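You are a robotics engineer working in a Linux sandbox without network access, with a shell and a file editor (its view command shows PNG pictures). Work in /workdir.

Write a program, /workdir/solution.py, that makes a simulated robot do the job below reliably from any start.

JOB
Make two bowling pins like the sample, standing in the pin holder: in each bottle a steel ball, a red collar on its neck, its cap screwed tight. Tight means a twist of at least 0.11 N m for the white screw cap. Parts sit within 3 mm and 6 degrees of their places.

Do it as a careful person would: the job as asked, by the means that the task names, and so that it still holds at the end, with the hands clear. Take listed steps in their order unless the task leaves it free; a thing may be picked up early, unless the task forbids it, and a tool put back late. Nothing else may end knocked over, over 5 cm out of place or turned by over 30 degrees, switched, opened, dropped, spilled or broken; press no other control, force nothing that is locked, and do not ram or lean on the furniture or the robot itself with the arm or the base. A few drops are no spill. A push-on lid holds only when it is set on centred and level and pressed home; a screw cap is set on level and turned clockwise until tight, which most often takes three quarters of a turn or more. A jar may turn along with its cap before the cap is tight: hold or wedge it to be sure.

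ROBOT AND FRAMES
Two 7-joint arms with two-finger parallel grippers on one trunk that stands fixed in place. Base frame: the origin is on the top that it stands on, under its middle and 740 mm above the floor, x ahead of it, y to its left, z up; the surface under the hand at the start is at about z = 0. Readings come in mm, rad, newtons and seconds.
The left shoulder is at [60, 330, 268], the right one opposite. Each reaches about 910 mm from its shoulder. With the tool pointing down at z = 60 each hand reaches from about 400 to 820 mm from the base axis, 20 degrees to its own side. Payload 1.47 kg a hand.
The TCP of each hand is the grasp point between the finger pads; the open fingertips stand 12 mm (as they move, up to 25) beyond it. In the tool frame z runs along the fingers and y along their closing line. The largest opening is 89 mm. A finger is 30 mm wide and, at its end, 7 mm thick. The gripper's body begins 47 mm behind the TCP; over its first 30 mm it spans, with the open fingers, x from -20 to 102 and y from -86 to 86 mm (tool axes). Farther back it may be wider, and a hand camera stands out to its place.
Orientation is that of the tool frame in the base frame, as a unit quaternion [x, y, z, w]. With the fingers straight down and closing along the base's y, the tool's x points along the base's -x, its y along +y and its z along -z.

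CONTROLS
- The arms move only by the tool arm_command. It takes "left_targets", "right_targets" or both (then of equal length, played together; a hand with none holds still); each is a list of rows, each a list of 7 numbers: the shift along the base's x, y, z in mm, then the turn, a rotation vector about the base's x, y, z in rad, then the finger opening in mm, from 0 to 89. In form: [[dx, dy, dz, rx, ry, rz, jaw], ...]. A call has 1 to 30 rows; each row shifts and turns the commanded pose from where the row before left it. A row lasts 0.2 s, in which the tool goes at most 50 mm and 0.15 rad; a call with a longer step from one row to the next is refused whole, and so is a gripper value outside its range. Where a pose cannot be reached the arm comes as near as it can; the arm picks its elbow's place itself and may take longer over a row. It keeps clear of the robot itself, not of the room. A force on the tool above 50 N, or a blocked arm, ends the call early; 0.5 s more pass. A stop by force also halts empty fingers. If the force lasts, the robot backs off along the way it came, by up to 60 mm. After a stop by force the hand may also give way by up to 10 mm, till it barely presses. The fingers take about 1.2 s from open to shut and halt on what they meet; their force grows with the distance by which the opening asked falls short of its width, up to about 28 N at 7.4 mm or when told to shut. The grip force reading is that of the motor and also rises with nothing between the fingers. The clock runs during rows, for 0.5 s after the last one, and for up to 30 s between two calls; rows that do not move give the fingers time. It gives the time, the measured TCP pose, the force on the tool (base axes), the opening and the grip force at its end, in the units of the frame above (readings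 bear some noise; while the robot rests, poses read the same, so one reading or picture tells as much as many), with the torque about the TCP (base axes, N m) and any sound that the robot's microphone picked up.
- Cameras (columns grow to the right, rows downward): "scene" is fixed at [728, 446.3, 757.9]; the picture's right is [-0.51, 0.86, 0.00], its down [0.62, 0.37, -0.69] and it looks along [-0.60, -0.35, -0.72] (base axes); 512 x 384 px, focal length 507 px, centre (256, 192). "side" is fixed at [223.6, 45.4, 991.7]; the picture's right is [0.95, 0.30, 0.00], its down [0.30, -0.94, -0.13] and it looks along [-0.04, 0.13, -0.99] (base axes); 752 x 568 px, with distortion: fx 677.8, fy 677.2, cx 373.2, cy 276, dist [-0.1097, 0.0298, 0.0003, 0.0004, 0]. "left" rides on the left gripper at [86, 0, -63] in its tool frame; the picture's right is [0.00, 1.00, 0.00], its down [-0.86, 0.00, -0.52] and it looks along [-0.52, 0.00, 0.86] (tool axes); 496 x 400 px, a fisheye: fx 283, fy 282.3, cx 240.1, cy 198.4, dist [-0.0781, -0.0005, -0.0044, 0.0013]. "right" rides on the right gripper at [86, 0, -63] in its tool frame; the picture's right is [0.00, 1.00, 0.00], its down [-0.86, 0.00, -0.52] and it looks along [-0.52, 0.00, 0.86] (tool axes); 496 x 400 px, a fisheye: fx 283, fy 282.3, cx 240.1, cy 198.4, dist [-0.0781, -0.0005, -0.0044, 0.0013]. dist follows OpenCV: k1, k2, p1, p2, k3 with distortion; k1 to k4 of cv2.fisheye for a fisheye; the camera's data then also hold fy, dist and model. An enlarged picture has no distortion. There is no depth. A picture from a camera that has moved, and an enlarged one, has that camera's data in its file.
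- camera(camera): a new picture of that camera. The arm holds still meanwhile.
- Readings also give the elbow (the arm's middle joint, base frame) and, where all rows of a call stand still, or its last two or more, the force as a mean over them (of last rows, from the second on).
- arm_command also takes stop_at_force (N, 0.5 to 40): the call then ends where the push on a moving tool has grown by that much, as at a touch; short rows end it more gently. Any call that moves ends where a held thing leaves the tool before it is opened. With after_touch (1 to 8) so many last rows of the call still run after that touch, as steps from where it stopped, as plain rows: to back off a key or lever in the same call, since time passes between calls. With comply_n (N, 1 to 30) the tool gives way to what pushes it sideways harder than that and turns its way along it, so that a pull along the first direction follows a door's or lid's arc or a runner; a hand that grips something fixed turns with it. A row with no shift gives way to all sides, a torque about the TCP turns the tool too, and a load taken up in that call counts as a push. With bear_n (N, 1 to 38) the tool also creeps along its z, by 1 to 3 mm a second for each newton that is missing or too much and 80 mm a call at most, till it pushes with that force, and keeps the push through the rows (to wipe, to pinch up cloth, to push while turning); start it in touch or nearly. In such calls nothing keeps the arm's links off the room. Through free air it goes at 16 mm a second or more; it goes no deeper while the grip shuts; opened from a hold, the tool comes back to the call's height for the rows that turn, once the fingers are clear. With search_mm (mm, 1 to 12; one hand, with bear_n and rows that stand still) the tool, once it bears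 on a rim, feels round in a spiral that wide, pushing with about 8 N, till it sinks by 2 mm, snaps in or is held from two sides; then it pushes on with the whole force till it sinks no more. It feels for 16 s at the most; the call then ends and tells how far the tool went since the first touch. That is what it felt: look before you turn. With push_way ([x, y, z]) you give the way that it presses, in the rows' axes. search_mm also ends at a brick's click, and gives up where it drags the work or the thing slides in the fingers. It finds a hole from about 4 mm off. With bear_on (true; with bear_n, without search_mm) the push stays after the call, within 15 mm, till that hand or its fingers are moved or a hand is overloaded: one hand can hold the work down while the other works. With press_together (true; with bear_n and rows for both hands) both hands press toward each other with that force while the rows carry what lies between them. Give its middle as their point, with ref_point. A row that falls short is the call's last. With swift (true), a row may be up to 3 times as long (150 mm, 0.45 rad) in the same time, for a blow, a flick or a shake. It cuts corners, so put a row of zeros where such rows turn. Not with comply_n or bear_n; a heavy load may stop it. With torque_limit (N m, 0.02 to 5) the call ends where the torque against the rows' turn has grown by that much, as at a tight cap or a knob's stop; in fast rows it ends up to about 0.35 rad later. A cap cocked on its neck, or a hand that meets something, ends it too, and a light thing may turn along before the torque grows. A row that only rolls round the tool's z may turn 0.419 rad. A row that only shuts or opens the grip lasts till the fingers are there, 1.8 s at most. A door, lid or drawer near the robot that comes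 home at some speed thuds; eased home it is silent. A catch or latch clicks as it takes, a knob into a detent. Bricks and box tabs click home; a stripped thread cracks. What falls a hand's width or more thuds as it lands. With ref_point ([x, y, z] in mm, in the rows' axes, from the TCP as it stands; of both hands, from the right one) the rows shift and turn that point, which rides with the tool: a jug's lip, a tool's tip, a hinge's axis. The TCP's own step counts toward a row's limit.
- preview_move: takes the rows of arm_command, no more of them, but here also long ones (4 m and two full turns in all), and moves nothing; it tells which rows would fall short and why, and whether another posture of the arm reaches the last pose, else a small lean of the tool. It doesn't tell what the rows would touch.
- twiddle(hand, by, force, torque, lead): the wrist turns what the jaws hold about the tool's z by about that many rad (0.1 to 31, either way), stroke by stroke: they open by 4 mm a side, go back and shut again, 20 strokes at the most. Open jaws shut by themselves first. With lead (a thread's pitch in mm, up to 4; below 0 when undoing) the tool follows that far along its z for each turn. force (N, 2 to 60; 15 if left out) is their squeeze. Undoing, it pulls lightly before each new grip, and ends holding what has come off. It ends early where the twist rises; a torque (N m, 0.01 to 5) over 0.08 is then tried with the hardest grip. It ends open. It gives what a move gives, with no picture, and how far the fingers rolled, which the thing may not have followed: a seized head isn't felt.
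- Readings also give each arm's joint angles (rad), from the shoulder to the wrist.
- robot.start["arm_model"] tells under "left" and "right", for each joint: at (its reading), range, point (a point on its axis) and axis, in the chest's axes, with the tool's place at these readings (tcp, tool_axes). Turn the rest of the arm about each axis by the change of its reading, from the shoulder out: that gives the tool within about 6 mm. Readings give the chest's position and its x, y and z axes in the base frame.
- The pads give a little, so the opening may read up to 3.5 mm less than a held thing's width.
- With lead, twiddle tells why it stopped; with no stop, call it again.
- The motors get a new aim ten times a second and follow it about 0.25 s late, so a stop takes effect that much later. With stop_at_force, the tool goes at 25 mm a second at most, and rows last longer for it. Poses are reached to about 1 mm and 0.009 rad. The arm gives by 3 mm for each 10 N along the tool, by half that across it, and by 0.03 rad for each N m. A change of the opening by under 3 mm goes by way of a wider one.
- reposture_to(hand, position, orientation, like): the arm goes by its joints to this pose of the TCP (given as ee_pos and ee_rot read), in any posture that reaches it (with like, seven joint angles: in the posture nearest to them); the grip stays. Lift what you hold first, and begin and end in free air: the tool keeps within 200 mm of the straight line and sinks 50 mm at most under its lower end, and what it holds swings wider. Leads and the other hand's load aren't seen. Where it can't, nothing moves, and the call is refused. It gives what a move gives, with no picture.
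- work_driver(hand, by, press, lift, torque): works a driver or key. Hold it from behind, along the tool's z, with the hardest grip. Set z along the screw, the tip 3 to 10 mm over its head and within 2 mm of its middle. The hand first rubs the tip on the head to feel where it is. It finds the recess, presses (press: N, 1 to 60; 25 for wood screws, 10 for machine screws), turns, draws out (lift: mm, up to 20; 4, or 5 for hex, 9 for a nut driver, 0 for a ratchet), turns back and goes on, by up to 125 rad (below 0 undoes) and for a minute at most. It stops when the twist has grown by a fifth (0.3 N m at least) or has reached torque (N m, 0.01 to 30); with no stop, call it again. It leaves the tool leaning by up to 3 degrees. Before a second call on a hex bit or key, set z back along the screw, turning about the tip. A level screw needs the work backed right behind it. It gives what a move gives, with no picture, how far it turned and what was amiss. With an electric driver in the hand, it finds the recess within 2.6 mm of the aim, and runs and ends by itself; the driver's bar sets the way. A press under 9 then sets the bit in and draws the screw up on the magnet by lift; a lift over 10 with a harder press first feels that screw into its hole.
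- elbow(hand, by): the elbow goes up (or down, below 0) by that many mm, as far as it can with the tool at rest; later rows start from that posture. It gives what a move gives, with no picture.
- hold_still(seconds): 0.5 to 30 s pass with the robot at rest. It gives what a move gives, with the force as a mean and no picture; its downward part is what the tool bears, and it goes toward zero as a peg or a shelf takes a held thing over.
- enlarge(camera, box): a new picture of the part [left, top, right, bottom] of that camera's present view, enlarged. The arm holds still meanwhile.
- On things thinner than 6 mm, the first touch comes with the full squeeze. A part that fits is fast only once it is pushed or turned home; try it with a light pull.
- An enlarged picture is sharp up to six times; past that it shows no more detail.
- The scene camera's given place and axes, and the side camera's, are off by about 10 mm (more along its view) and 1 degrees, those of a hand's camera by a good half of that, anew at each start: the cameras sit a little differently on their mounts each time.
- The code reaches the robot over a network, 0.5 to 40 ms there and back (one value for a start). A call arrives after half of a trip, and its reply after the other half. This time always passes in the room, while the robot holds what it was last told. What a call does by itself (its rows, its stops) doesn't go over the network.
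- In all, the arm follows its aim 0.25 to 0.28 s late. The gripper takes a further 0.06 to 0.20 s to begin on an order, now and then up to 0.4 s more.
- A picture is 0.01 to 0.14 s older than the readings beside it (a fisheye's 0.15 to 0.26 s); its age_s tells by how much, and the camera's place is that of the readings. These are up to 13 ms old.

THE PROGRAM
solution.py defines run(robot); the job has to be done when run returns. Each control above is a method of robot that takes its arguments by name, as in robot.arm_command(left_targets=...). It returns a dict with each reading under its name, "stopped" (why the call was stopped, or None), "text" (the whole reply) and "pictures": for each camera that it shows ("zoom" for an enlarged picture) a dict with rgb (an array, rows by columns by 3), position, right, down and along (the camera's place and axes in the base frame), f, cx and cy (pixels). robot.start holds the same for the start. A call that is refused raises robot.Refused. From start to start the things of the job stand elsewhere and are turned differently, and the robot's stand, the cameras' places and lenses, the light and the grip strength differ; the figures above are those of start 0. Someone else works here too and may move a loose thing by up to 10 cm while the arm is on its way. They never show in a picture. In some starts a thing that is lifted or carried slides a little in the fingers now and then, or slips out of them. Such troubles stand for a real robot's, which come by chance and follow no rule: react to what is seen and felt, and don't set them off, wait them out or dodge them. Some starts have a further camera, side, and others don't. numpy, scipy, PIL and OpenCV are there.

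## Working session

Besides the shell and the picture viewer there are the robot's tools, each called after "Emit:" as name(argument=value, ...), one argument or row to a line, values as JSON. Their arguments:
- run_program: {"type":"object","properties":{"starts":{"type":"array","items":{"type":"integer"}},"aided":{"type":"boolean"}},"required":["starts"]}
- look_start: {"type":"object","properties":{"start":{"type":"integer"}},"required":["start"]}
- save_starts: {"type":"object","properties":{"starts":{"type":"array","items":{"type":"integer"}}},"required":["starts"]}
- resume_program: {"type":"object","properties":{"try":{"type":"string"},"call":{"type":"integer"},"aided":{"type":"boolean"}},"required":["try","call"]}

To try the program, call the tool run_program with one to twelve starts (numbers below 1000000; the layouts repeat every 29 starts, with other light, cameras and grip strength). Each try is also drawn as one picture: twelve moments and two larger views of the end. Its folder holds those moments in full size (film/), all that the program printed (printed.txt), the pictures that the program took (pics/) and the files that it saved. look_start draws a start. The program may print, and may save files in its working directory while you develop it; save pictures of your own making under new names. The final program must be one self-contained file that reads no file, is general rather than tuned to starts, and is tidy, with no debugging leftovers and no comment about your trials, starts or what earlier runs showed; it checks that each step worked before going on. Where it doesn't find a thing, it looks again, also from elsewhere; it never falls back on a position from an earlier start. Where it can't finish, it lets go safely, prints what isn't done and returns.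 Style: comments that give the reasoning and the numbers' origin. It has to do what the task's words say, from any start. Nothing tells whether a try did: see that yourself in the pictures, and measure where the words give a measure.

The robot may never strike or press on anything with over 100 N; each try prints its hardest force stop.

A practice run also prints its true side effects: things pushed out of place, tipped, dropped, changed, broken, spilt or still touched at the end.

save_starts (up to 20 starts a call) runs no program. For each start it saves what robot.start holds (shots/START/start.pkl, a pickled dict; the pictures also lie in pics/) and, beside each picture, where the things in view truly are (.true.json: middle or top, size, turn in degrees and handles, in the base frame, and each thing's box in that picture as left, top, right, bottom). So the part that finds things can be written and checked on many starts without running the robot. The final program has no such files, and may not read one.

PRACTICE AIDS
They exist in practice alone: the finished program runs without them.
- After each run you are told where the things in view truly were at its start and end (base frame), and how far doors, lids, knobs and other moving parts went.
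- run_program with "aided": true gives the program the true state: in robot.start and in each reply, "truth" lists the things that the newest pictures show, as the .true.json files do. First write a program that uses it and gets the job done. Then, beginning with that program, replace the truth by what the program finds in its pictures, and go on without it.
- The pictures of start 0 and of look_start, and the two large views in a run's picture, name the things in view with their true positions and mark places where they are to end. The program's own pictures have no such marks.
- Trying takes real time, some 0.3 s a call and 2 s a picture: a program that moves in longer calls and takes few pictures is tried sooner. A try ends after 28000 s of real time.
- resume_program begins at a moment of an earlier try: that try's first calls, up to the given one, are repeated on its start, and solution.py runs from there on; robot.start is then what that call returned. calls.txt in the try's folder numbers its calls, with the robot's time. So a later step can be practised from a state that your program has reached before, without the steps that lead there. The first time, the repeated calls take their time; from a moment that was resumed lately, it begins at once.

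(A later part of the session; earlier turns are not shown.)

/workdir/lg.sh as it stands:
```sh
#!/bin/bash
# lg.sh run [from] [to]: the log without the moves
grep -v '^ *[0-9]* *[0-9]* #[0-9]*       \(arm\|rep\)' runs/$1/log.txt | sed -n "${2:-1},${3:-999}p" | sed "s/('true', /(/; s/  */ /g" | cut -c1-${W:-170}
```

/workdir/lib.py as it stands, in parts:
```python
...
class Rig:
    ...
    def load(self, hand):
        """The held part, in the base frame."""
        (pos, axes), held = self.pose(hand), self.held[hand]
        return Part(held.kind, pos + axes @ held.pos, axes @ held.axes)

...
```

```bash
cd /workdir && cat > t22.py <<'E'
import pickle,sys,numpy as np
from scipy.spatial.transform import Rotation as R
Q=pickle.load(open(f'runs/{sys.argv[1]}/readings.pkl','rb'))
a,b=int(sys.argv[2]),int(sys.argv[3])
for q in Q:
    if a<=q['n']<=b:
        print(q['n'],q['stopped'] if len(sys.argv)>4 else (q['stopped'] or '')[:16],{k:v for k,v in q['args'].items() if 'targets' not in k and k!='ref_point'}, 'T',q['left_ft_torque'],q['right_ft_torque'],'gf',q['left_gripper_force'],q['right_gripper_force'],'yaw %.3f %.3f'%tuple(R.from_quat(q[h+'_ee_rot']).as_euler('ZYX')[0] for h in('left','right')), q['left_elbow'],q['right_elbow'])
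E
python3 t22.py 030_start0 240 242 x; python3 t22.py 030_start0 243 262; python3 - <<'E'
import pickle
Q=pickle.load(open('/workdir/runs/030_start0/readings.pkl','rb'))
print([q for q in Q if q['n']==242][0]['text'])
E
```

```text
240 stopped in row 4 (left hand): the torque grew by the amount asked; the commanded pose is now the measured one {'torque_limit': 0.1, 'bear_n': 4.0, 'push_way': [0, 0, -1]} T [0.02, 0.0, -0.06] [0.03, 0.03, 0.05] gf 27.7 27.8 yaw 0.409 2.894 [-6.0, 374.9, 555.9] [284.1, -174.0, 383.4]
241 stopped in row 2 (left hand): the torque grew by the amount asked; the commanded pose is now the measured one {'torque_limit': 0.1, 'bear_n': 4.0, 'push_way': [0, 0, -1]} T [0.02, 0.01, -0.14] [-0.03, 0.05, 0.1] gf 27.4 28.3 yaw 0.362 2.894 [-6.3, 376.6, 556.1] [281.6, -174.6, 384.5]
242 stopped in row 5 (left hand): the torque grew by the amount asked; the commanded pose is now the measured one {'torque_limit': 0.2} T [-0.02, 0.04, 0.0] [0.0, 0.01, 0.01] gf 27.3 28.2 yaw 0.212 2.889 [-2.2, 377.7, 555.4] [284.2, -172.1, 386.8]
243 stopped in row 2 {'torque_limit': 0.1, 'bear_n': 4.0, 'push_way': [0, 0, -1]} T [0.05, 0.01, -0.12] [-0.05, -0.01, 0.1] gf 27.6 27.4 yaw 0.196 2.885 [-4.1, 379.8, 554.2] [282.9, -173.4, 386.7]
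244 stopped in row 3 {'torque_limit': 0.2} T [-0.02, 0.02, -0.07] [-0.05, 0.02, 0.04] gf 28.5 27.5 yaw 0.166 2.864 [1.5, 380.8, 556.7] [283.8, -176.6, 386.9]
245 stopped in row 2 {'torque_limit': 0.1, 'bear_n': 4.0, 'push_way': [0, 0, -1]} T [-0.02, -0.07, -0.14] [-0.01, -0.04, 0.12] gf 27.9 28.0 yaw 0.138 2.880 [-3.7, 379.3, 552.8] [283.8, -176.6, 386.9]
246 stopped in row 3 {'torque_limit': 0.2} T [0.01, -0.01, 0.06] [-0.02, 0.0, -0.04] gf 28.1 28.2 yaw 0.102 2.862 [0.1, 378.6, 556.3] [284.7, -174.9, 390.9]
247 stopped in row 2 {'torque_limit': 0.1, 'bear_n': 4.0, 'push_way': [0, 0, -1]} T [-0.03, 0.01, -0.09] [0.02, 0.01, 0.11] gf 27.4 27.7 yaw 0.094 2.860 [-1.8, 377.5, 556.4] [281.5, -175.0, 388.7]
248 stopped in row 3 {'torque_limit': 0.2} T [-0.05, -0.01, 0.08] [0.02, -0.04, -0.08] gf 28.2 27.7 yaw 0.076 2.840 [-1.7, 379.1, 553.6] [284.0, -177.0, 391.6]
249 stopped in row 2 {'torque_limit': 0.1, 'bear_n': 4.0, 'push_way': [0, 0, -1]} T [-0.01, 0.05, -0.11] [-0.02, -0.06, 0.06] gf 27.7 27.9 yaw 0.070 2.840 [-2.7, 379.2, 551.5] [282.7, -178.0, 390.4]
250  {} T [-0.01, 0.03, -0.05] [0.01, 0.01, 0.0] gf 0.0 27.6 yaw 0.068 2.839 [0.6, 376.8, 556.2] [282.5, -178.1, 391.2]
251  {} T [0.03, -0.01, -0.02] [0.03, 0.0, -0.02] gf 0.1 28.4 yaw 0.771 2.839 [-13.9, 367.2, 554.8] [282.5, -178.1, 391.2]
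252  {} T [0.0, -0.04, -0.01] [-0.06, -0.01, -0.03] gf 27.5 28.1 yaw 0.771 2.832 [-19.0, 366.1, 553.6] [282.5, -178.1, 391.2]
253 stopped in row 2 {'torque_limit': 0.1, 'bear_n': 4.0, 'push_way': [0, 0, -1]} T [-0.01, 0.02, -0.14] [-0.05, -0.03, 0.14] gf 27.9 27.8 yaw 0.758 2.836 [-19.0, 366.1, 553.6] [281.2, -175.6, 393.7]
254 stopped in row 4 {'torque_limit': 0.2} T [0.01, -0.02, -0.02] [0.01, -0.05, 0.02] gf 27.8 28.4 yaw 0.668 2.815 [-15.8, 366.1, 553.2] [283.7, -178.4, 396.3]
255 stopped in row 2 {'torque_limit': 0.1, 'bear_n': 4.0, 'push_way': [0, 0, -1]} T [-0.02, 0.0, -0.1] [-0.03, -0.01, 0.11] gf 27.4 28.1 yaw 0.643 2.817 [-15.8, 366.1, 553.2] [283.3, -176.1, 394.7]
256 stopped in row 3 {'torque_limit': 0.2} T [-0.03, -0.01, 0.04] [0.04, 0.01, -0.04] gf 27.9 28.2 yaw 0.592 2.804 [-14.3, 370.7, 552.9] [284.2, -176.1, 394.0]
257 stopped in row 2 {'torque_limit': 0.1, 'bear_n': 4.0, 'push_way': [0, 0, -1]} T [0.05, -0.01, -0.05] [0.03, -0.04, 0.05] gf 28.2 28.1 yaw 0.582 2.814 [-14.3, 370.7, 552.9] [281.6, -180.1, 395.0]
258 stopped in row 2 {'torque_limit': 0.1, 'bear_n': 4.0, 'push_way': [0, 0, -1]} T [-0.02, 0.06, -0.14] [-0.05, 0.03, 0.12] gf 27.8 27.4 yaw 0.561 2.795 [-16.5, 370.9, 554.2] [281.5, -179.0, 394.0]
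259 stopped in row 3 {'torque_limit': 0.2} T [0.0, 0.05, -0.1] [-0.02, -0.02, 0.07] gf 28.0 28.2 yaw 0.526 2.780 [-13.3, 367.0, 552.8] [282.2, -180.5, 394.4]
260 stopped in row 3 {'torque_limit': 0.2} T [-0.03, -0.05, -0.05] [0.01, 0.03, 0.03] gf 28.1 27.9 yaw 0.501 2.779 [-15.2, 369.0, 553.9] [281.8, -177.7, 396.8]
261 stopped in row 2 {'torque_limit': 0.1, 'bear_n': 4.0, 'push_way': [0, 0, -1]} T [-0.02, -0.02, -0.13] [0.0, 0.06, 0.17] gf 28.0 27.9 yaw 0.476 2.780 [-15.2, 369.0, 553.9] [280.8, -182.0, 394.0]
262 stopped in row 4 {'torque_limit': 0.2} T [0.03, 0.03, -0.12] [-0.02, -0.03, 0.08] gf 27.9 27.7 yaw 0.403 2.764 [-9.7, 369.7, 554.7] [281.5, -181.4, 397.0]
t: 390.2
left_ee_pos: [273.6, 115.2, 136.4]
left_ee_rot: [0.994, 0.106, -0.002, -0.003]
left_force: [-1.4, -0.3, 0.9]
left_ft_torque: [-0.02, 0.04, 0.0]
left_gripper_width: 31.1
left_gripper_force: 27.3
left_joint angles: [0.71, -0.443, 0.082, 2.745, 0.045, 0.845, 0.963]
left_elbow: [-2.2, 377.7, 555.4]
right_ee_pos: [286.1, 112.5, 60.0]
right_ee_rot: [0.104, 0.773, 0.086, -0.62]
right_force: [0.1, -0.1, 0.1]
right_ft_torque: [0.0, 0.01, 0.01]
right_gripper_width: 39.0
right_gripper_force: 28.2
right_joint angles: [0.585, 0.984, 0.115, 1.466, 0.866, 1.728, -2.548]
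right_elbow: [284.2, -172.1, 386.8]
left joints allow a turn about the tool's z of: [4.887, -2.793]
chest position: [0.1, -0.0, 268.0]
chest axes: [[1.0, 0.0, 0.0], [0.0, 1.0, 0.0], [0.0, 0.0, 1.0]]
stopped in row 5 (left hand): the torque grew by the amount asked; the commanded pose is now the measured one
```

```bash
cd /workdir && for s in 12 8 3; do echo == $s; awk '/screw /{c++} c==1' runs/030_start$s/log.txt | grep torque_limit | sed 's/  */ /g; s/the torque grew.*//; s/torque_limit/tl/; s/stopped in//' | cut -c1-150 | head -22; done
```

```text
== 12
 838 506 #310 arm r 17 {'tl': 0.1, 'bear_n': 4.0} [220.8, 268.9, 140.3] F [0.8, 2.5, 3.7] Tz 0.06 0.02 w 30.2 q7 2.592 
 875 519 #316 arm r 17 {'tl': 0.1, 'bear_n': 4.0} [221.0, 268.7, 138.9] F [1.1, 5.0, 3.5] Tz 0.07 0.0 w 30.8 q7 2.59 
== 8
 633 382 #241 arm l 17 {'tl': 0.1, 'bear_n': 4.0} [269.0, 118.0, 140.4] F [-0.9, 1.0, 3.5] Tz 0.03 -0.03 w 30.8 q7 -0.611 
 668 392 #245 arm l 17 {'tl': 0.1, 'bear_n': 4.0} [269.4, 116.8, 139.5] F [-1.6, 1.6, 3.1] Tz 0.01 0.0 w 30.4 q7 -0.621 
 705 404 #250 arm l 17 {'tl': 0.1, 'bear_n': 4.0} [269.2, 117.0, 137.8] F [-1.4, 2.3, 3.7] Tz 0.0 0.02 w 30.7 q7 -0.623 
 740 416 #254 arm l 17 {'tl': 0.1, 'bear_n': 4.0} [269.4, 117.3, 136.2] F [-0.9, 1.5, 3.9] Tz -0.03 0.01 w 30.5 q7 -0.635 
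 770 426 #259 arm l 17 {'tl': 0.1, 'bear_n': 4.0} [269.7, 117.0, 135.6] F [-1.0, 0.0, 0.3] Tz -0.14 0.14 w 30.6 q7 1.056  row 4 (left hand): 
 780 429 #260 arm l 9 {'tl': 0.2} [269.8, 117.2, 135.5] F [1.0, -0.7, -0.6] Tz -0.11 0.07 w 30.6 q7 0.892  row 6 (left hand): 
 783 430 #261 arm l 9 {'tl': 0.2} [269.9, 117.3, 135.5] F [-0.3, 0.0, -0.5] Tz -0.08 0.08 w 30.6 q7 0.84  row 3 (left hand): 
 788 431 #262 arm l 9 {'tl': 0.2} [269.9, 117.4, 135.5] F [-0.9, -0.3, 1.0] Tz -0.15 0.13 w 30.6 q7 0.794  row 3 (left hand): 
 792 432 #263 arm l 9 {'tl': 0.2} [269.9, 117.5, 135.5] F [-0.4, -0.5, 0.7] Tz -0.13 0.11 w 30.6 q7 0.756  row 3 (left hand): 
 795 434 #264 arm l 9 {'tl': 0.2} [269.9, 117.7, 135.5] F [-1.3, 0.1, -0.6] Tz -0.12 0.12 w 30.6 q7 0.723  row 3 (left hand): 
 798 435 #265 arm l 9 {'tl': 0.2} [269.9, 117.8, 135.5] F [-0.8, 1.0, -0.2] Tz -0.17 0.14 w 30.7 q7 0.677  row 3 (left hand): 
 805 437 #266 arm l 9 {'tl': 0.2} [270.6, 118.1, 135.3] F [0.0, 0.7, -0.4] Tz 0.06 -0.01 w 30.7 q7 0.536  row 5 (left hand): 
 808 438 #267 arm l 5 {'tl': 0.1, 'bear_n': 4.0} [270.8, 118.1, 135.2] F [-0.3, -0.8, 0.0] Tz -0.14 0.13 w 30.7 q7 0.518  row 2 (left hand): 
 812 439 #268 arm l 8 {'tl': 0.2} [270.9, 118.2, 135.2] F [-0.5, -0.1, 0.5] Tz -0.02 0.04 w 30.7 q7 0.469  row 3 (left hand): 
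 828 445 #272 arm l 17 {'tl': 0.1, 'bear_n': 4.0} [268.5, 116.6, 136.2] F [-0.6, -0.4, -1.0] Tz -0.15 0.2 w 30.9 q7 1.34  row 2 (left hand): 
 835 447 #273 arm l 9 {'tl': 0.2} [268.9, 117.0, 136.2] F [-0.5, -1.2, 1.1] Tz -0.15 0.14 w 30.6 q7 1.206  row 6 (left hand): 
 838 448 #274 arm l 9 {'tl': 0.2} [269.0, 117.1, 136.2] F [0.6, -0.2, -0.3] Tz -0.14 0.14 w 30.6 q7 1.159  row 3 (left hand): 
 842 449 #275 arm l 9 {'tl': 0.2} [269.1, 117.3, 136.2] F [-0.7, -0.1, 0.3] Tz -0.04 0.07 w 29.9 q7 1.122  row 3 (left hand): 
 845 450 #276 arm l 12 {'tl': 0.1, 'bear_n': 4.0} [269.2, 117.3, 136.0] F [0.0, -0.6, 1.5] Tz -0.13 0.13 w 30.8 q7 1.091  row 2 (left hand): 
 849 451 #277 arm l 9 {'tl': 0.2} [269.4, 117.7, 136.0] F [0.5, 0.5, -0.6] Tz 0.06 -0.02 w 30.8 q7 1.044  row 3 (left hand): 
 852 452 #278 arm l 9 {'tl': 0.1, 'bear_n': 4.0} [269.3, 117.8, 136.0] F [-0.6, -0.1, 1.1] Tz -0.05 0.08 w 30.8 q7 1.031  row 2 (left hand): 
 855 453 #279 arm l 9 {'tl': 0.2} [269.4, 117.8, 135.7] F [-0.4, -0.7, -0.5] Tz 0.02 0.02 w 30.8 q7 1.014  row 3 (left hand): 
== 3
 679 404 #255 arm l 17 {'tl': 0.1, 'bear_n': 4.0} [221.7, 67.4, 140.5] F [-3.8, -2.1, 4.4] Tz -0.02 -0.04 w 30.8 q7 -2.791 
 720 417 #260 arm l 17 {'tl': 0.1, 'bear_n': 4.0} [221.5, 67.3, 138.8] F [-2.6, -1.4, 4.5] Tz 0.07 0.0 w 30.4 q7 -2.803 
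 759 429 #265 arm l 17 {'tl': 0.1, 'bear_n': 4.0} [221.2, 67.7, 136.5] F [-1.9, -2.4, 2.5] Tz 0.03 -0.05 w 30.9 q7 -2.819 
 795 442 #270 arm l 17 {'tl': 0.1, 'bear_n': 4.0} [220.8, 67.8, 136.7] F [-0.6, -3.8, 4.3] Tz 0.03 -0.06 w 31.0 q7 -2.841 
 824 452 #276 arm l 17 {'tl': 0.1, 'bear_n': 4.0} [220.7, 68.9, 137.3] F [-0.8, 0.3, 0.7] Tz -0.13 0.13 w 30.9 q7 -1.157  row 4 (left hand): 
 833 455 #277 arm l 9 {'tl': 0.2} [221.0, 69.0, 137.1] F [0.8, -0.4, -0.1] Tz -0.08 0.1 w 30.9 q7 -1.321  row 6 (left hand): 
 836 457 #278 arm l 9 {'tl': 0.2} [221.3, 69.2, 137.1] F [-0.2, -0.7, -0.3] Tz -0.14 0.14 w 30.9 q7 -1.375  row 3 (left hand): 
 840 458 #279 arm l 9 {'tl': 0.2} [221.4, 69.4, 137.1] F [0.8, 0.0, 0.1] Tz 0.07 -0.04 w 30.9 q7 -1.424  row 3 (left hand): 
 842 459 #280 arm l 10 {'tl': 0.1, 'bear_n': 4.0} [221.3, 69.2, 137.1] F [-1.0, -1.9, -0.2] Tz -0.1 0.07 w 30.9 q7 -1.435  row 2 (left hand): 
 847 460 #281 arm l 9 {'tl': 0.2} [222.1, 69.8, 137.0] F [0.2, -0.2, 0.8] Tz 0.09 -0.09 w 30.9 q7 -1.487  row 3 (left hand): 
 850 461 #282 arm l 7 {'tl': 0.1, 'bear_n': 4.0} [222.1, 69.9, 137.0] F [-0.2, -0.7, -0.7] Tz -0.17 0.13 w 30.9 q7 -1.499  row 2 (left hand): 
 853 462 #283 arm l 9 {'tl': 0.2} [222.4, 69.8, 137.0] F [0.6, -0.2, 0.3] Tz -0.05 0.05 w 30.9 q7 -1.55  row 3 (left hand): 
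 856 463 #284 arm l 5 {'tl': 0.1, 'bear_n': 4.0} [222.3, 69.9, 136.9] F [-0.4, 0.4, -0.2] Tz -0.14 0.11 w 30.9 q7 -1.576  row 2 (left hand): 
 859 464 #285 arm l 7 {'tl': 0.2} [222.1, 69.6, 136.9] F [-0.4, 0.5, 0.1] Tz -0.1 0.15 w 30.9 q7 -1.625  row 3 (left hand): 
 877 470 #290 arm l 17 {'tl': 0.1, 'bear_n': 4.0} [220.6, 68.3, 137.0] F [-0.4, -1.7, -0.3] Tz -0.09 0.09 w 30.6 q7 -0.846  row 2 (left hand): 
 881 472 #291 arm l 9 {'tl': 0.2} [220.8, 68.4, 137.0] F [0.4, -1.0, 0.4] Tz 0.04 0.01 w 30.6 q7 -0.888  row 3 (left hand): 
 884 472 #292 arm l 14 {'tl': 0.1, 'bear_n': 4.0} [220.8, 68.3, 136.9] F [0.0, -0.3, -0.2] Tz -0.15 0.1 w 30.6 q7 -0.913  row 2 (left hand): 
 888 474 #293 arm l 9 {'tl': 0.2} [220.8, 68.4, 136.9] F [0.1, -0.6, 0.2] Tz -0.01 0.06 w 30.6 q7 -0.969  row 3 (left hand): 
 891 474 #294 arm l 11 {'tl': 0.1, 'bear_n': 4.0} [220.7, 68.0, 136.8] F [-0.1, 0.0, -0.4] Tz -0.22 0.2 w 30.6 q7 -0.998  row 2 (left hand): 
 896 476 #295 arm l 9 {'tl': 0.2} [220.7, 68.5, 136.8] F [0.1, -1.0, 0.6] Tz -0.05 0.09 w 30.6 q7 -1.082  row 4 (left hand): 
 899 477 #296 arm l 9 {'tl': 0.2} [220.7, 68.7, 136.8] F [0.2, -0.8, 0.3] Tz -0.1 0.07 w 30.6 q7 -1.107  row 3 (left hand): 
 903 478 #297 arm l 9 {'tl': 0.2} [220.6, 68.8, 136.8] F [-0.4, 0.0, -0.1] Tz -0.11 0.14 w 30.5 q7 -1.141  row 3 (left hand): 
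```

```bash
cd /workdir && W=170 ./lg.sh 030_start12 | grep -v "fit aim\|fit locate<aim" | head -120
```

```text
 0 0 #0 survey 0.0
 64 29 #20 found [('bot', [84.0, 216.0, 56.0], 0), ('bot', [116.0, 111.0, 56.0], 0), ('cap', [379.0, 386.0, 10.0], 0), ('cap', [326.0, 238.0, 16.0], 0), ('col', [31.0, 46
 64 29 #20 advance pin-1:0
 67 29 #20 take right lean 0 open 60 cost 0.0 ('bottle', [116.0, 111.0, 56.0])
 85 52 #25 fit measure<take v9 bottle 0.91/200 [115.5 109.6 56. ] moved [-0.6 -1.6 0. ] tilt 0.0 ([117.0, 111.0, 56.0], 0)
 95 62 #31 fit_in right pin-1:0
 118 77 #41 is_home pin-1:0 bottle right
 121 77 #42 fit inspect<is_home v11 bottle 1.00/361 [218. 266.8 66.4] moved [-0.4 1. -1.6] tilt 0.2 ([220.0, 268.0, 68.0], 0)
 121 77 #42 advance pin1:0
 121 77 #42 take right lean 15 open 60 cost 0.7 ('bottle', [84.0, 216.0, 56.0])
 129 82 #47 fit measure<take v12 bottle 0.89/210 [ 82.8 214.2 56. ] moved [-1. -1.8 0. ] tilt 0.0 ([84.0, 216.0, 56.0], 0)
 142 94 #55 fit_in right pin1:0
 170 110 #68 is_home pin1:0 bottle right
 172 110 #69 fit inspect<is_home v14 bottle 0.97/374 [217.7 352.3 66.2] moved [-0.5 0.8 -1.8] tilt 0.3 ([220.0, 353.0, 68.0], 0)
 172 110 #69 advance pin-1:1
 175 110 #69 take left lean 30 open 36 cost 2.1 ('ball', [224.0, 475.0, 14.0])
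 188 122 #73 fit measure<take v15 ball 0.71/35 [225.6 472.4 14. ] moved [ 1.6 -2.3 0. ] tilt 0.0 ([225.0, 475.0, 14.0], 0)
 198 132 #80 fit_in left pin-1:1
 213 142 #88 is_home pin-1:1 ball left
 220 146 #90 fit locate<holds_ball v17 bottle 0.97/233 [219.6 267.9 68. ] moved [0.3 1.8 0. ] tilt 0.0 ([220.0, 268.0, 68.0], 0)
 220 146 #90 advance pin1:1
 222 146 #90 take left lean -30 open 36 cost 1.0 ('ball', [258.0, 587.0, 8.0])
 230 152 #93 fit measure<take v18 ball 0.44/25 [258.3 581.4 8. ] moved [ 0.6 -5.2 0. ] tilt 0.0 ([258.0, 584.0, 8.0], 0)
 230 152 #93 SETBACK in take the ball is no longer where it was seen
 230 152 #93 SETBACK in advance the ball is no longer where it was seen
 230 152 #93 back_off
 237 159 #95 survey 0.45
 290 185 #114 found [('cap', [380.0, 386.0, 10.0], 0), ('cap', [326.0, 237.0, 16.0], 0), ('col', [30.0, 464.0, 5.0], 0), ('col', [112.0, 406.0, 5.0], 0), ('bal', [258.0, 
 290 185 #114 advance pin1:1
 292 185 #114 take left lean 15 open 36 cost 0.7 ('ball', [258.0, 586.0, 8.0])
 304 195 #117 fit measure<take v27 ball 0.50/34 [258.1 583.2 8. ] moved [ 0.5 -2.6 0. ] tilt 0.0 ([258.0, 584.0, 8.0], 0)
 314 204 #123 fit_in left pin1:1
 328 213 #131 is_home pin1:1 ball left
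 334 217 #133 fit locate<holds_ball v29 bottle 0.82/233 [220.7 352.7 68. ] moved [-0.2 2.4 0. ] tilt 0.0 ([220.0, 353.0, 68.0], 0)
 334 217 #133 advance pin-1:2
 336 217 #133 take left lean -45 open 57 cost 3.2 ('collar', [112.0, 406.0, 5.0])
 346 225 #137 fit measure<take v30 collar 0.93/106 [111.7 404.7 5. ] moved [-0.4 -1.6 0. ] tilt 0.0 ([113.0, 407.0, 5.0], 0)
 359 236 #146 fit_in left pin-1:2
 372 242 #149 SETBACK in fit_in the bottle is no longer where it was seen
 372 242 #149 SETBACK in advance the bottle is no longer where it was seen
 372 242 #149 back_off
 374 242 #150 REFUSED reposture_to it found no way there; nothing moved [-2.7 0.1 2. 1.9 0. 1.2 2.5] from [ 0.6 -0.5 0.4 2.7 -0.3 1.6 2.6]
 377 246 #152 REFUSED reposture_to it found no way there; nothing moved [-2.7 0.1 2. 1.9 0. 1.2 2.5] from [-1. -0.2 1.2 2.3 -0.2 1.4 2.6]
 380 247 #154 REFUSED reposture_to it found no way there; nothing moved [-2.7 0.1 2. 1.9 0. 1.2 2.5] from [-0.9 -0.4 1. 1.9 -0.1 1.9 2.3]
 384 250 #156 survey -0.45
 411 264 #166 REFUSED reposture_to it found no way there; nothing moved [-0.7 -0.7 0.8 2.3 0.3 1.7 2.5] from [-2.7 0.1 2. 1.9 -0. 1.2 2.6]
 412 264 #167 REFUSED reposture_to it found no way there; nothing moved [-1.7 -0.3 1.4 2.1 0.2 1.5 2.5] from [-2.7 0.1 2. 1.9 -0. 1.2 2.6]
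 413 264 #168 REFUSED reposture_to it found no way there; nothing moved [-0.9 -0.4 1. 2. 0.2 1.6 2.7] from [-2.7 0.1 2. 1.9 -0. 1.2 2.6]
 451 279 #179 found [('cap', [379.0, 386.0, 10.0], 0), ('cap', [326.0, 238.0, 16.0], 0), ('col', [31.0, 463.0, 5.0], 0)] [2, 2] [219.6 309.2 0. ]
 451 279 #179 set_aside left
 482 300 #186 advance pin-1:2
 484 300 #186 take right lean 0 open 57 cost 0.0 ('collar', [319.0, 129.0, 11.0])
 498 310 #190 fit measure<take v40 collar 0.95/110 [317. 125.9 11. ] moved [-1.9 -2.9 0. ] tilt 0.0 ([319.0, 127.0, 11.0], 0)
 510 321 #197 fit_in right pin-1:2
 518 324 #199 hook right pin-1:2 
 548 340 #210 is_home pin-1:2 collar right
 550 340 #211 fit inspect<is_home v42 collar 1.00/57 [220.3 267. 99.3] moved [-0.6 -0.1 -1.7] tilt 0.2 ([221.0, 269.0, 101.0], 0)
 550 340 #211 advance pin1:2
 553 340 #211 take left lean 30 open 57 cost 1.6 ('collar', [31.0, 463.0, 5.0])
 566 351 #215 fit measure<take v43 collar 1.00/100 [ 32.6 461.6 5. ] moved [ 1.7 -1.7 0. ] tilt 0.0 ([31.0, 464.0, 5.0], 0)
 578 362 #223 fit_in left pin1:2
 589 367 #226 hook left pin1:2 
 623 385 #238 is_home pin1:2 collar left
 626 385 #239 fit inspect<is_home v45 collar 1.00/65 [217.8 352.2 101.2] moved [-1. -0.1 0.2] tilt 0.5 ([219.0, 353.0, 101.0], 0)
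 626 385 #239 advance pin-1:3
 629 385 #239 take right lean 0 open 51 cost 0.0 ('cap', [326.0, 238.0, 16.0])
 645 400 #244 fit measure<take v46 cap 0.96/73 [325. 237.6 15.5] moved [-0.5 -0.3 0. ] tilt 0.0 ([326.0, 239.0, 16.0], 0)
 658 410 #251 fit_in right pin-1:3
 668 415 #254 hook right pin-1:3 
 698 431 #266 is_home pin-1:3 cap right
 701 431 #267 fit inspect<is_home v48 cap 1.00/168 [221.4 266.9 120.5] moved [ 0.4 -0.2 3. ] tilt 2.6 ([222.0, 268.0, 122.0], 0)
 701 431 #267 advance pin1:3
 704 431 #267 take left lean 15 open 51 cost 0.7 ('cap', [379.0, 386.0, 10.0])
 716 441 #271 fit measure<take v49 cap 1.00/72 [378.9 385.9 9.5] moved [-0.2 -0. 0. ] tilt 0.0 ([379.0, 388.0, 10.0], 0)
 727 451 #278 fit_in left pin1:3
 736 455 #281 hook left pin1:3 
 760 469 #291 is_home pin1:3 cap left
 763 469 #292 fit inspect<is_home v51 cap 0.81/168 [221.3 349.9 122.8] moved [ 0.9 -0.7 5.3] tilt 1.3 ([221.0, 353.0, 122.0], 0)
 763 469 #292 advance pin-1:4
 763 469 #292 tighten pin-1:4
 774 477 #295 fit locate<tighten v52 bottle 0.88/160 [221.9 268. 68. ] moved [0.9 0.9 0. ] tilt 0.0 ([222.0, 268.0, 68.0], 0)
 800 492 #304 fit inspect<tighten v53 cap 0.99/168 [220.2 266. 120.7] moved [-1.7 -2. 3.2] tilt 2.4 ([222.0, 268.0, 122.0], 0)
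 800 492 #304 screw ('right', 0.0, (np.float64(1.817993877991494), np.float64(4.017993877991495))) pin-1:4
 891 526 #318 SETBACK in screw the right hand fell short: out of reach
 891 526 #318 SETBACK in tighten the right hand fell short: out of reach
 891 526 #318 SETBACK in advance the right hand fell short: out of reach
 891 526 #318 back_off
 927 545 #325 survey 0.0
 990 574 #343 found [] [4, 4] [220.8 309.4 0. ]
 990 574 #343 advance pin-1:4
 990 574 #343 tighten pin-1:4
1004 586 #346 fit locate<tighten v62 bottle 0.91/159 [221.8 267.7 68. ] moved [0.6 1.3 0. ] tilt 0.0 ([222.0, 268.0, 68.0], 0)
1032 599 #354 fit inspect<tighten v63 cap 1.00/168 [220.5 266.5 118.8] moved [-1.3 -1.2 1.3] tilt 2.5 ([222.0, 268.0, 120.0], 0)
1032 599 #354 screw ('right', 0.0, (np.float64(1.817993877991494), np.float64(4.017993877991495))) pin-1:4
1392 708 #436 SETBACK in screw the cap did not get tight
1392 708 #436 SETBACK in tighten the cap did not get tight
1392 708 #436 SETBACK in advance the cap did not get tight
1392 708 #436 END
```

```bash
cd /workdir && grep -n "#149\|#317\|#318\|#316" runs/030_start12/log.txt | sed 's/  */ /g' | cut -c1-420; python3 vz.py 3 030_start12:18,27,31; W=170 ./lg.sh 030_start3 | grep -B4 -A3 SETBACK | grep -v "fit aim" | head -60
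```

```text
172: 371 242 #149 fit aim<fit_in v31 collar 0.23/230 [219.9 264.5 152.6] moved [ 0.8 -1.8 -8.3] tilt 21.3 ('true', [219.0, 263.0, 161.0], 0)
173: 371 242 #149 fit aim<fit_in v31 collar 0.24/224 [219.5 269.5 155.2] moved [ 0.4 -0.4 -9.2] tilt 3.9 ('true', [219.0, 263.0, 161.0], 0)
174: 371 242 #149 fit aim<fit_in v31 collar 0.19/246 [218.8 270. 153.5] moved [-0.3 -1.2 -6. ] tilt 10.4 ('true', [219.0, 263.0, 161.0], 0)
175: 372 242 #149 fit aim<fit_in v31 collar 0.19/257 [218.6 269.8 151.7] moved [-0.5 2.1 -4.4] tilt 8.0 ('true', [219.0, 263.0, 161.0], 0)
176: 372 242 #149 fit aim<fit_in v31 collar 0.95/221 [220.6 262.7 161.3] moved [ 1.5 -0.1 3.9] tilt 0.1 ('true', [219.0, 263.0, 161.0], 0)
177: 372 242 #149 fit locate<aim v31 bottle 0.00/0 [219.4 265.9 68. ] moved [0. 0. 0.] tilt 0.0 ('true', [220.0, 268.0, 68.0], 0)
178: 372 242 #149 SETBACK in fit_in the bottle is no longer where it was seen
179: 372 242 #149 SETBACK in advance the bottle is no longer where it was seen
180: 372 242 #149 back_off
365: 875 519 #316 arm r 17 {'torque_limit': 0.1, 'bear_n': 4.0} [221.0, 268.7, 138.9] F [1.1, 5.0, 3.5] Tz 0.07 0.0 w 30.8 q7 2.59 
366: 880 521 #317 arm r 1 [221.3, 269.5, 138.8] F [-0.14, 0.62, 0.0] Tz 0.0 0.02 w 42.8 q7 2.592 
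367: 891 526 #318 arm r 20 [218.3, 262.5, 134.2] F [0.1, -1.3, 1.1] Tz -0.03 0.0 w 42.8 q7 0.553 
368: 891 526 #318 SETBACK in screw the right hand fell short: out of reach
369: 891 526 #318 SETBACK in tighten the right hand fell short: out of reach
370: 891 526 #318 SETBACK in advance the right hand fell short: out of reach
371: 891 526 #318 back_off
[(400, 496, 3), (400, 496, 3), (496, 496, 3)]
 248 162 #105 fit locate<holds_ball v20 bottle 0.91/242 [220.7 151.5 68. ] moved [ 0.6 -0.9 0. ] tilt 0.0 ([221.0, 153.0, 68.0], 0)
 248 162 #105 advance pin-1:2
 250 162 #105 take right lean 0 open 57 cost 0.0 ('collar', [266.0, 310.0, 11.0])
 258 168 #109 fit measure<take v21 collar 0.94/109 [264.7 310.1 11. ] moved [-1.1 0.3 0. ] tilt 0.0 ([265.0, 310.0, 11.0], 0)
 267 176 #114 SETBACK in take the right hand did not get hold of the collar
 267 176 #114 SETBACK in advance the right hand did not get hold of the collar
 267 176 #114 back_off
 278 184 #118 survey 0.45
 331 212 #137 found [('cap', [326.0, 9.0, 16.0], 0), ('cap', [96.0, 141.0, 10.0], 0), ('col', [364.0, 328.0, 10.0], 18), ('col', [201.0, 306.0, 11.0], 0)] [2, 2] [220.8 1
--
 591 366 #236 tighten pin-1:4
 600 372 #240 fit locate<tighten v42 bottle 0.95/158 [220.4 68.1 68. ] moved [-1. 1. 0.] tilt 0.0 ([220.0, 68.0, 68.0], 0)
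 638 389 #248 fit inspect<tighten v43 cap 0.99/168 [220.8 68.6 123.9] moved [0.3 0.6 6.4] tilt 2.8 ([220.0, 68.0, 122.0], 0)
 638 389 #248 screw ('left', 0.0, (np.float64(-0.8292036732051034), np.float64(1.3707963267948966))) pin-1:4
 969 496 #314 SETBACK in screw the cap did not get tight
 969 496 #314 SETBACK in tighten the cap did not get tight
 969 496 #314 SETBACK in advance the cap did not get tight
 969 496 #314 back_off
1016 515 #321 survey -0.45
1075 548 #340 found [] [4, 4] [221.1 111.8 0. ]
--
1418 669 #427 fit locate<tighten v55 bottle 0.90/166 [223.1 74.2 68. ] moved [0.8 3.4 0. ] tilt 0.0 ([222.0, 74.0, 68.0], 0)
1418 669 #427 advance pin1:4
1418 669 #427 tighten pin1:4
1435 679 #431 fit locate<tighten v56 bottle 0.11/130 [210.4 158. 68. ] moved [-10.4 3.3 0. ] tilt 0.0 ([220.0, 160.0, 68.0], 0)
1435 679 #431 SETBACK in tighten the bottle is no longer where it was seen
1435 679 #431 SETBACK in advance the bottle is no longer where it was seen
1435 679 #431 back_off
1444 687 #433 survey 0.0
1509 717 #451 found [] [5, 4] [221.2 115.6 0. ]
```

```bash
cd /workdir && cat src/c_camera.py
```

```text
# ---------------------------------------------------------------- pictures

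CAMERA_AT = np.array([86.0, 0, -63])  # the hand camera's place in the tool frame


def ramp(value, low, high):
    return np.clip((value - low) / (high - low), 0, 1)


# Colours are divided by that of the table's wood, which takes out a camera's gain and cast.
# Materials are told apart by hue, whatever the light: blue over red is then 1 for wood,
# 1.1 for the board, and 1.3 to 1.6 for white plastic and steel.
SHADES = {
    'light': lambda r, g, b: (r + g + b) / 3,
    'colour': lambda r, g, b: np.dstack([np.sqrt(r + g + b), b - r, r - g]),
    'log light': lambda r, g, b: np.log(r + g + b),
    'whiteness': lambda r, g, b: b - r,
    'steel': lambda r, g, b: np.minimum(b - r, 0.38),
    'redness': lambda r, g, b: np.clip(r - g, 0, 0.4),
    'white': lambda r, g, b: ramp(b / r, 1.17, 1.29) * ramp(g / r, 1.6, 1.4),
    'red': lambda r, g, b: ramp(r / g, 1.4, 1.9),
    'dyed': lambda r, g, b: np.maximum(ramp(abs(np.log(r / g)), 0.35, 0.5), ramp(b / r, 0.72, 0.58))}


class Lens:
    """What is learnt about a hand camera: its mounting error in the tool's axes (shift and
    rotation vector), and the colour in which it shows the table's wood."""

    def __init__(self):
        self.fix, self.wood = np.zeros(6), np.full(3, 140, np.float32)


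class View:
    """A picture with its camera; `robot` holds spheres round the robot as it stood, and
    `mount` the axes of the tool that the camera rides on."""

    def __init__(self, picture, lens, robot, mount):
        self.rgb = np.asarray(picture['rgb'])
        self.lens, self.robot, self.mount, self.nearest, self.shades = lens, robot, mount, None, {}
        self.focal = np.array([picture['f'], picture.get('fy', picture['f'])], float)
        self.centre = np.array([picture['cx'], picture['cy']], float)
        self.fisheye = [float(k) for k in picture['dist']] if picture.get('model') == 'fisheye' else None
        given = np.array([picture['right'], picture['down'], picture['along']], float).T
        self.given = np.array(picture['position'], float), Rotation.from_matrix(given).as_matrix()
        self.correct()

    def correct(self):
        (pos, axes), fix = self.given, self.lens.fix
        self.pos, self.axes = pos + self.mount @ fix[:3], Rotation.from_rotvec(self.mount @ fix[3:]).as_matrix() @ axes

    def bend(self, angle):
        k, square = self.fisheye, angle * angle
        return 1 + square * (k[0] + square * (k[1] + square * (k[2] + square * k[3])))

    def project(self, points):
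        v = (points - self.pos.astype(points.dtype)) @ self.axes.astype(points.dtype)
        if self.fisheye is None:
            scale = 1 / np.maximum(v[..., 2], 1e-3)
        else:
            off_axis = np.hypot(v[..., 0], v[..., 1]) + 1e-9
            angle = np.arctan2(off_axis, v[..., 2])
            scale = angle * self.bend(np.minimum(angle, 1.2)) / off_axis
        return v[..., :2] * scale[..., None] * self.focal + self.centre

    def rays(self, pixels):
        u = (np.asarray(pixels, float) - self.centre) / self.focal
        if self.fisheye is None:
            return unit(np.concatenate([u, np.ones_like(u[..., :1])], -1)) @ self.axes.T
        bent = angle = np.linalg.norm(u, axis=-1, keepdims=True) + 1e-12
        for _ in range(6):
            angle = bent / self.bend(angle)
        return np.concatenate([u / bent * np.sin(angle), np.cos(angle)], -1) @ self.axes.T

    def at_height(self, pixels, z):
        rays = self.rays(pixels)
        return self.pos + rays * (z - self.pos[2]) / np.minimum(rays[..., 2:], -1e-3)

    def sample(self, image, points):
        """An image's values where the points show, zero outside of it."""
        uv = self.project(points).astype(np.float32)
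        flat = uv.reshape(-1, 2)
        flat = np.pad(flat, ((0, 512 - len(flat) % 512), (0, 0))).reshape(-1, 512, 2)
        values = cv2.remap(image, flat, None, cv2.INTER_LINEAR).reshape((-1,) + image.shape[2:])
        return values[:uv.size // 2].reshape(uv.shape[:-1] + image.shape[2:])

    def shade(self, name):
        if name not in self.shades:
            self.shades[name] = SHADES[name](*np.moveaxis((self.rgb + np.float32(4)) / self.lens.wood, 2, 0))
        return self.shades[name]

    def hidden(self, points):
        """Which points lie outside the picture or behind the robot."""
        return self.sample(self.reach(), points) < np.linalg.norm(points - self.pos, axis=-1)

    def reach(self):
        """For each pixel the distance at which it meets the robot; zero where it shows nothing."""
        if self.nearest is not None:
            return self.nearest
        rows, cols = self.rgb.shape[:2]
        pixels = np.stack(np.meshgrid(np.arange(0, cols, 2) + 0.5, np.arange(0, rows, 2) + 0.5), -1)
        rays = self.rays(pixels).astype(np.float32)
        depth = np.full(rays.shape[:2], 3000, np.float32)
        for sphere in self.robot:
            offset = sphere[:3] - self.pos
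            distance, radius = np.linalg.norm(offset), sphere[3] + 1.5
            if distance > radius + 25:  # the nearer ones are this camera's own housing
                covered = rays @ (offset / distance).astype(np.float32) > np.sqrt(1 - (radius / distance) ** 2)
                depth[covered] = np.minimum(depth[covered], distance)
        depth = cv2.resize(depth, (cols, rows), interpolation=cv2.INTER_NEAREST)
        depth[cv2.blur(self.rgb.max(2), (3, 3)) < 10] = 0  # the lens's black corners
        self.nearest = cv2.erode(depth, np.ones((5, 5)), borderType=cv2.BORDER_CONSTANT, borderValue=0)
        return self.nearest


@dataclass
class Outline:
    """Points on a convex edge with their tangents, and a point inside, in the base frame.
    `shade` names the image in which the inside is the brighter (`sign` 1) or darker side;
    in the 'colour' image any change counts."""
    points: np.ndarray
    tangents: np.ndarray
    inside: np.ndarray
    shade: str
    sign: int = 1

    def only(self, keep):
        return Outline(self.points[keep], self.tangents[keep], self.inside, self.shade, self.sign)


def circle(radius, height, at=(0, 0), count=48):
    angle = np.linspace(0, 2 * np.pi, count, endpoint=False)
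    return np.c_[at[0] + radius * np.cos(angle), at[1] + radius * np.sin(angle), np.full(count, float(height))]


def rectangle(half, height):
    return np.array([(sx * half[0], sy * half[1], height) for sx, sy in ((1, 1), (-1, 1), (-1, -1), (1, -1))], float)


def polygon(corners, spacing, shade, sign=1):
    """Evenly spaced points along a closed line."""
    corners = np.vstack([corners, corners[:1]])
    sides = np.diff(corners, axis=0)
    along = np.r_[0, np.cumsum(np.linalg.norm(sides, axis=1))]
    at = np.arange(spacing / 2, along[-1], spacing)
    side = np.searchsorted(along, at) - 1
    tangents = unit(sides[side])
    return Outline(corners[side] + tangents * (at - along[side])[:, None], tangents, corners[:-1].mean(0), shade, sign)


def flatten(view, points, middle):
    """Points as a plain camera aimed at `middle` would show them, in mm at that distance."""
    ahead = unit(middle - view.pos)
    right = unit(np.cross(view.axes[:, 1], ahead))
    seen = (points - view.pos) @ np.c_[right, np.cross(ahead, right), ahead]
    return (np.linalg.norm(middle - view.pos) * seen[:, :2] / np.maximum(seen[:, 2:], 1)).astype(np.float32)


def silhouette(view, solid, spacing, shade, sign=1):
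    """The edge that a convex solid, given by its points, shows against its background."""
    hull = cv2.convexHull(flatten(view, solid, solid.mean(0)), returnPoints=False)
    return polygon(solid[hull[:, 0]], spacing, shade, sign)


def overlap(view, points, solid):
    """How far (mm) each point shows inside a convex solid's silhouette; below zero outside."""
    middle = solid.mean(0)
    hull = cv2.convexHull(flatten(view, solid, middle))[:, 0]
    outward = unit((np.roll(hull, -1, 0) - hull)[:, ::-1] * [1, -1])
    return ((hull - flatten(view, points, middle)[:, None]) * outward).sum(-1).min(1)


def trace(view, outline, reach):
    """Search across an outline for the picture's edge, `reach` mm to either side. For the
    points in sight it gives the points, how the miss grows as they move (px per mm along
    each axis), the miss itself (px) and whether an edge was found."""
    outline = outline.only(~view.hidden(outline.points))
    points = outline.points
    if not len(points):
        return points, points, np.zeros(0), np.zeros(0, bool)
    pixels = view.project(points)
    motion = (view.project(points[:, None] + 0.1 * np.eye(3)) - pixels[:, None]) / 0.1
    along = unit(np.einsum('ni,nij->nj', outline.tangents, motion))
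    normals = along[:, ::-1] * [1, -1]
    normals *= np.sign(((pixels - view.project(outline.inside)) * normals).sum(1))[:, None]
    span = max(2.0, reach * view.focal[0] / np.linalg.norm(points - view.pos, axis=1).mean())
    steps = np.arange(-span - 3, span + 3.1, 0.5)
    image = view.shade(outline.shade)
    profile = sum(cv2.remap(image, (pixels[:, None] + steps[:, None] * normals[:, None]
                                    + side * along[:, None]).astype(np.float32), None, cv2.INTER_LINEAR)
                  for side in (-1, 0, 1)) / 3
    slope = ndimage.gaussian_filter1d(profile, 2.0, axis=1, order=1, mode='nearest')
    slope = np.linalg.norm(slope, axis=2) if slope.ndim == 3 else -outline.sign * slope
    peak = np.zeros(slope.shape, bool)
    peak[:, 1:-1] = (slope[:, 1:-1] > slope[:, 2:]) & (slope[:, 1:-1] >= slope[:, :-2])
    # Of several edges the stronger wins, with a mild preference for the nearer.
    merit = np.where(peak & (slope > 0) & (abs(steps) <= span), np.sqrt(abs(slope)) * (1 - 0.5 * (steps / span) ** 2), 0)
    best, row = np.clip(merit.argmax(1), 1, len(steps) - 2), np.arange(len(pixels))
    before, top, after = (slope[row, best + k] for k in (-1, 0, 1))
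    offset = steps[best] + 0.25 * (before - after) / np.minimum(before - 2 * top + after, -1e-6)
    found = (merit[row, best] > 0) & (top > 0.006)  # above the slope that grain alone gives
    return points, np.einsum('nij,nj->ni', motion, normals), -offset, found


def freedom(shift, turn, axes=np.eye(3)):
    """How far a thing may plausibly be from its assumed pose, along and about the given axes."""
    return block_diag(axes * np.asarray(shift, float), axes * np.asarray(turn, float))


def fit(views, things, freedoms, reaches, lenses=()):
    """Move the things, and the given cameras on their mounts, till the outlines lie on the
    pictures' edges. Gives the share of the outlines that does, and how many points were seen."""
    lenses = list(lenses)
    play = freedom([10] * 3, [0.02] * 3)
    total = np.zeros(6 * (len(things) + len(lenses)))
    for reach in reaches:
        rows, misses, usable, scales = [], [], [], []
        for view in views:
            for k, thing in enumerate(things):
                for outline in thing.outlines(view):
                    for solid in (solid for cover in thing.behind for solid in cover.solids()):
                        outline = outline.only((overlap(view, outline.points, solid) < -1.5)
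                                               | (outline.points[:, 2] > solid[:, 2].max() + 1))
                    points, growth, miss, found = trace(view, outline, reach)
                    row = np.zeros((len(points), len(total) // 6, 6))
                    row[:, k] = np.c_[growth, np.cross(points - thing.pos, growth)] @ freedoms[k]
                    if view.lens in lenses:
                        row[:, len(things) + lenses.index(view.lens)] = -np.c_[
                            growth @ view.mount, np.cross(points - view.pos, growth) @ view.mount] @ play
                    rows.append(row.reshape(len(points), len(total)))
                    misses.append(miss)
                    usable.append(found)
                    scales.append(np.maximum(0.3, 0.2 * reach * np.linalg.norm(growth, axis=1)))
        if not sum(map(len, misses)):
            return 0.0, 0
        rows, misses, usable, scales = map(np.concatenate, (rows, misses, usable, scales))
        step = np.zeros(len(total))
        for widen in (4, 2, 1, 1, 1):  # reweighting, so that wrong edges lose their say
            weights = usable / (1 + ((misses + rows @ step) / (widen * scales)) ** 2)
            weighted = rows.T * weights
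            step = np.linalg.solve(weighted @ rows + np.eye(len(total)), -weighted @ misses - total)
        total += step
        for thing, free, change in zip(things, freedoms, step.reshape(-1, 6)):
            change = free @ change
            thing.pos, thing.axes = thing.pos + change[:3], Rotation.from_rotvec(change[3:]).as_matrix() @ thing.axes
        for lens, change in zip(lenses, step.reshape(-1, 6)[len(things):]):
            lens.fix = lens.fix + play @ change
            for view in views:
                view.correct()
    return float(np.mean(usable & (abs(misses + rows @ step) < np.maximum(1, 2 * scales)))), len(misses)




def best_fit(view, guesses, free):
    """Fit each guess of a thing's pose to an enlarged picture, till one is clearly right.
    Gives the best of them, or None where even that misses half of its outline."""
    best = 0.5, None
    for thing in guesses:
        share, count = fit([view], [thing], [free], (4, 2.5, 1.5, 0.8, 0.5))
        best = max(best, (share * (count > 30), thing), key=lambda pair: pair[0])
        if best[0] > 0.8:
            break
    return best[1]
```

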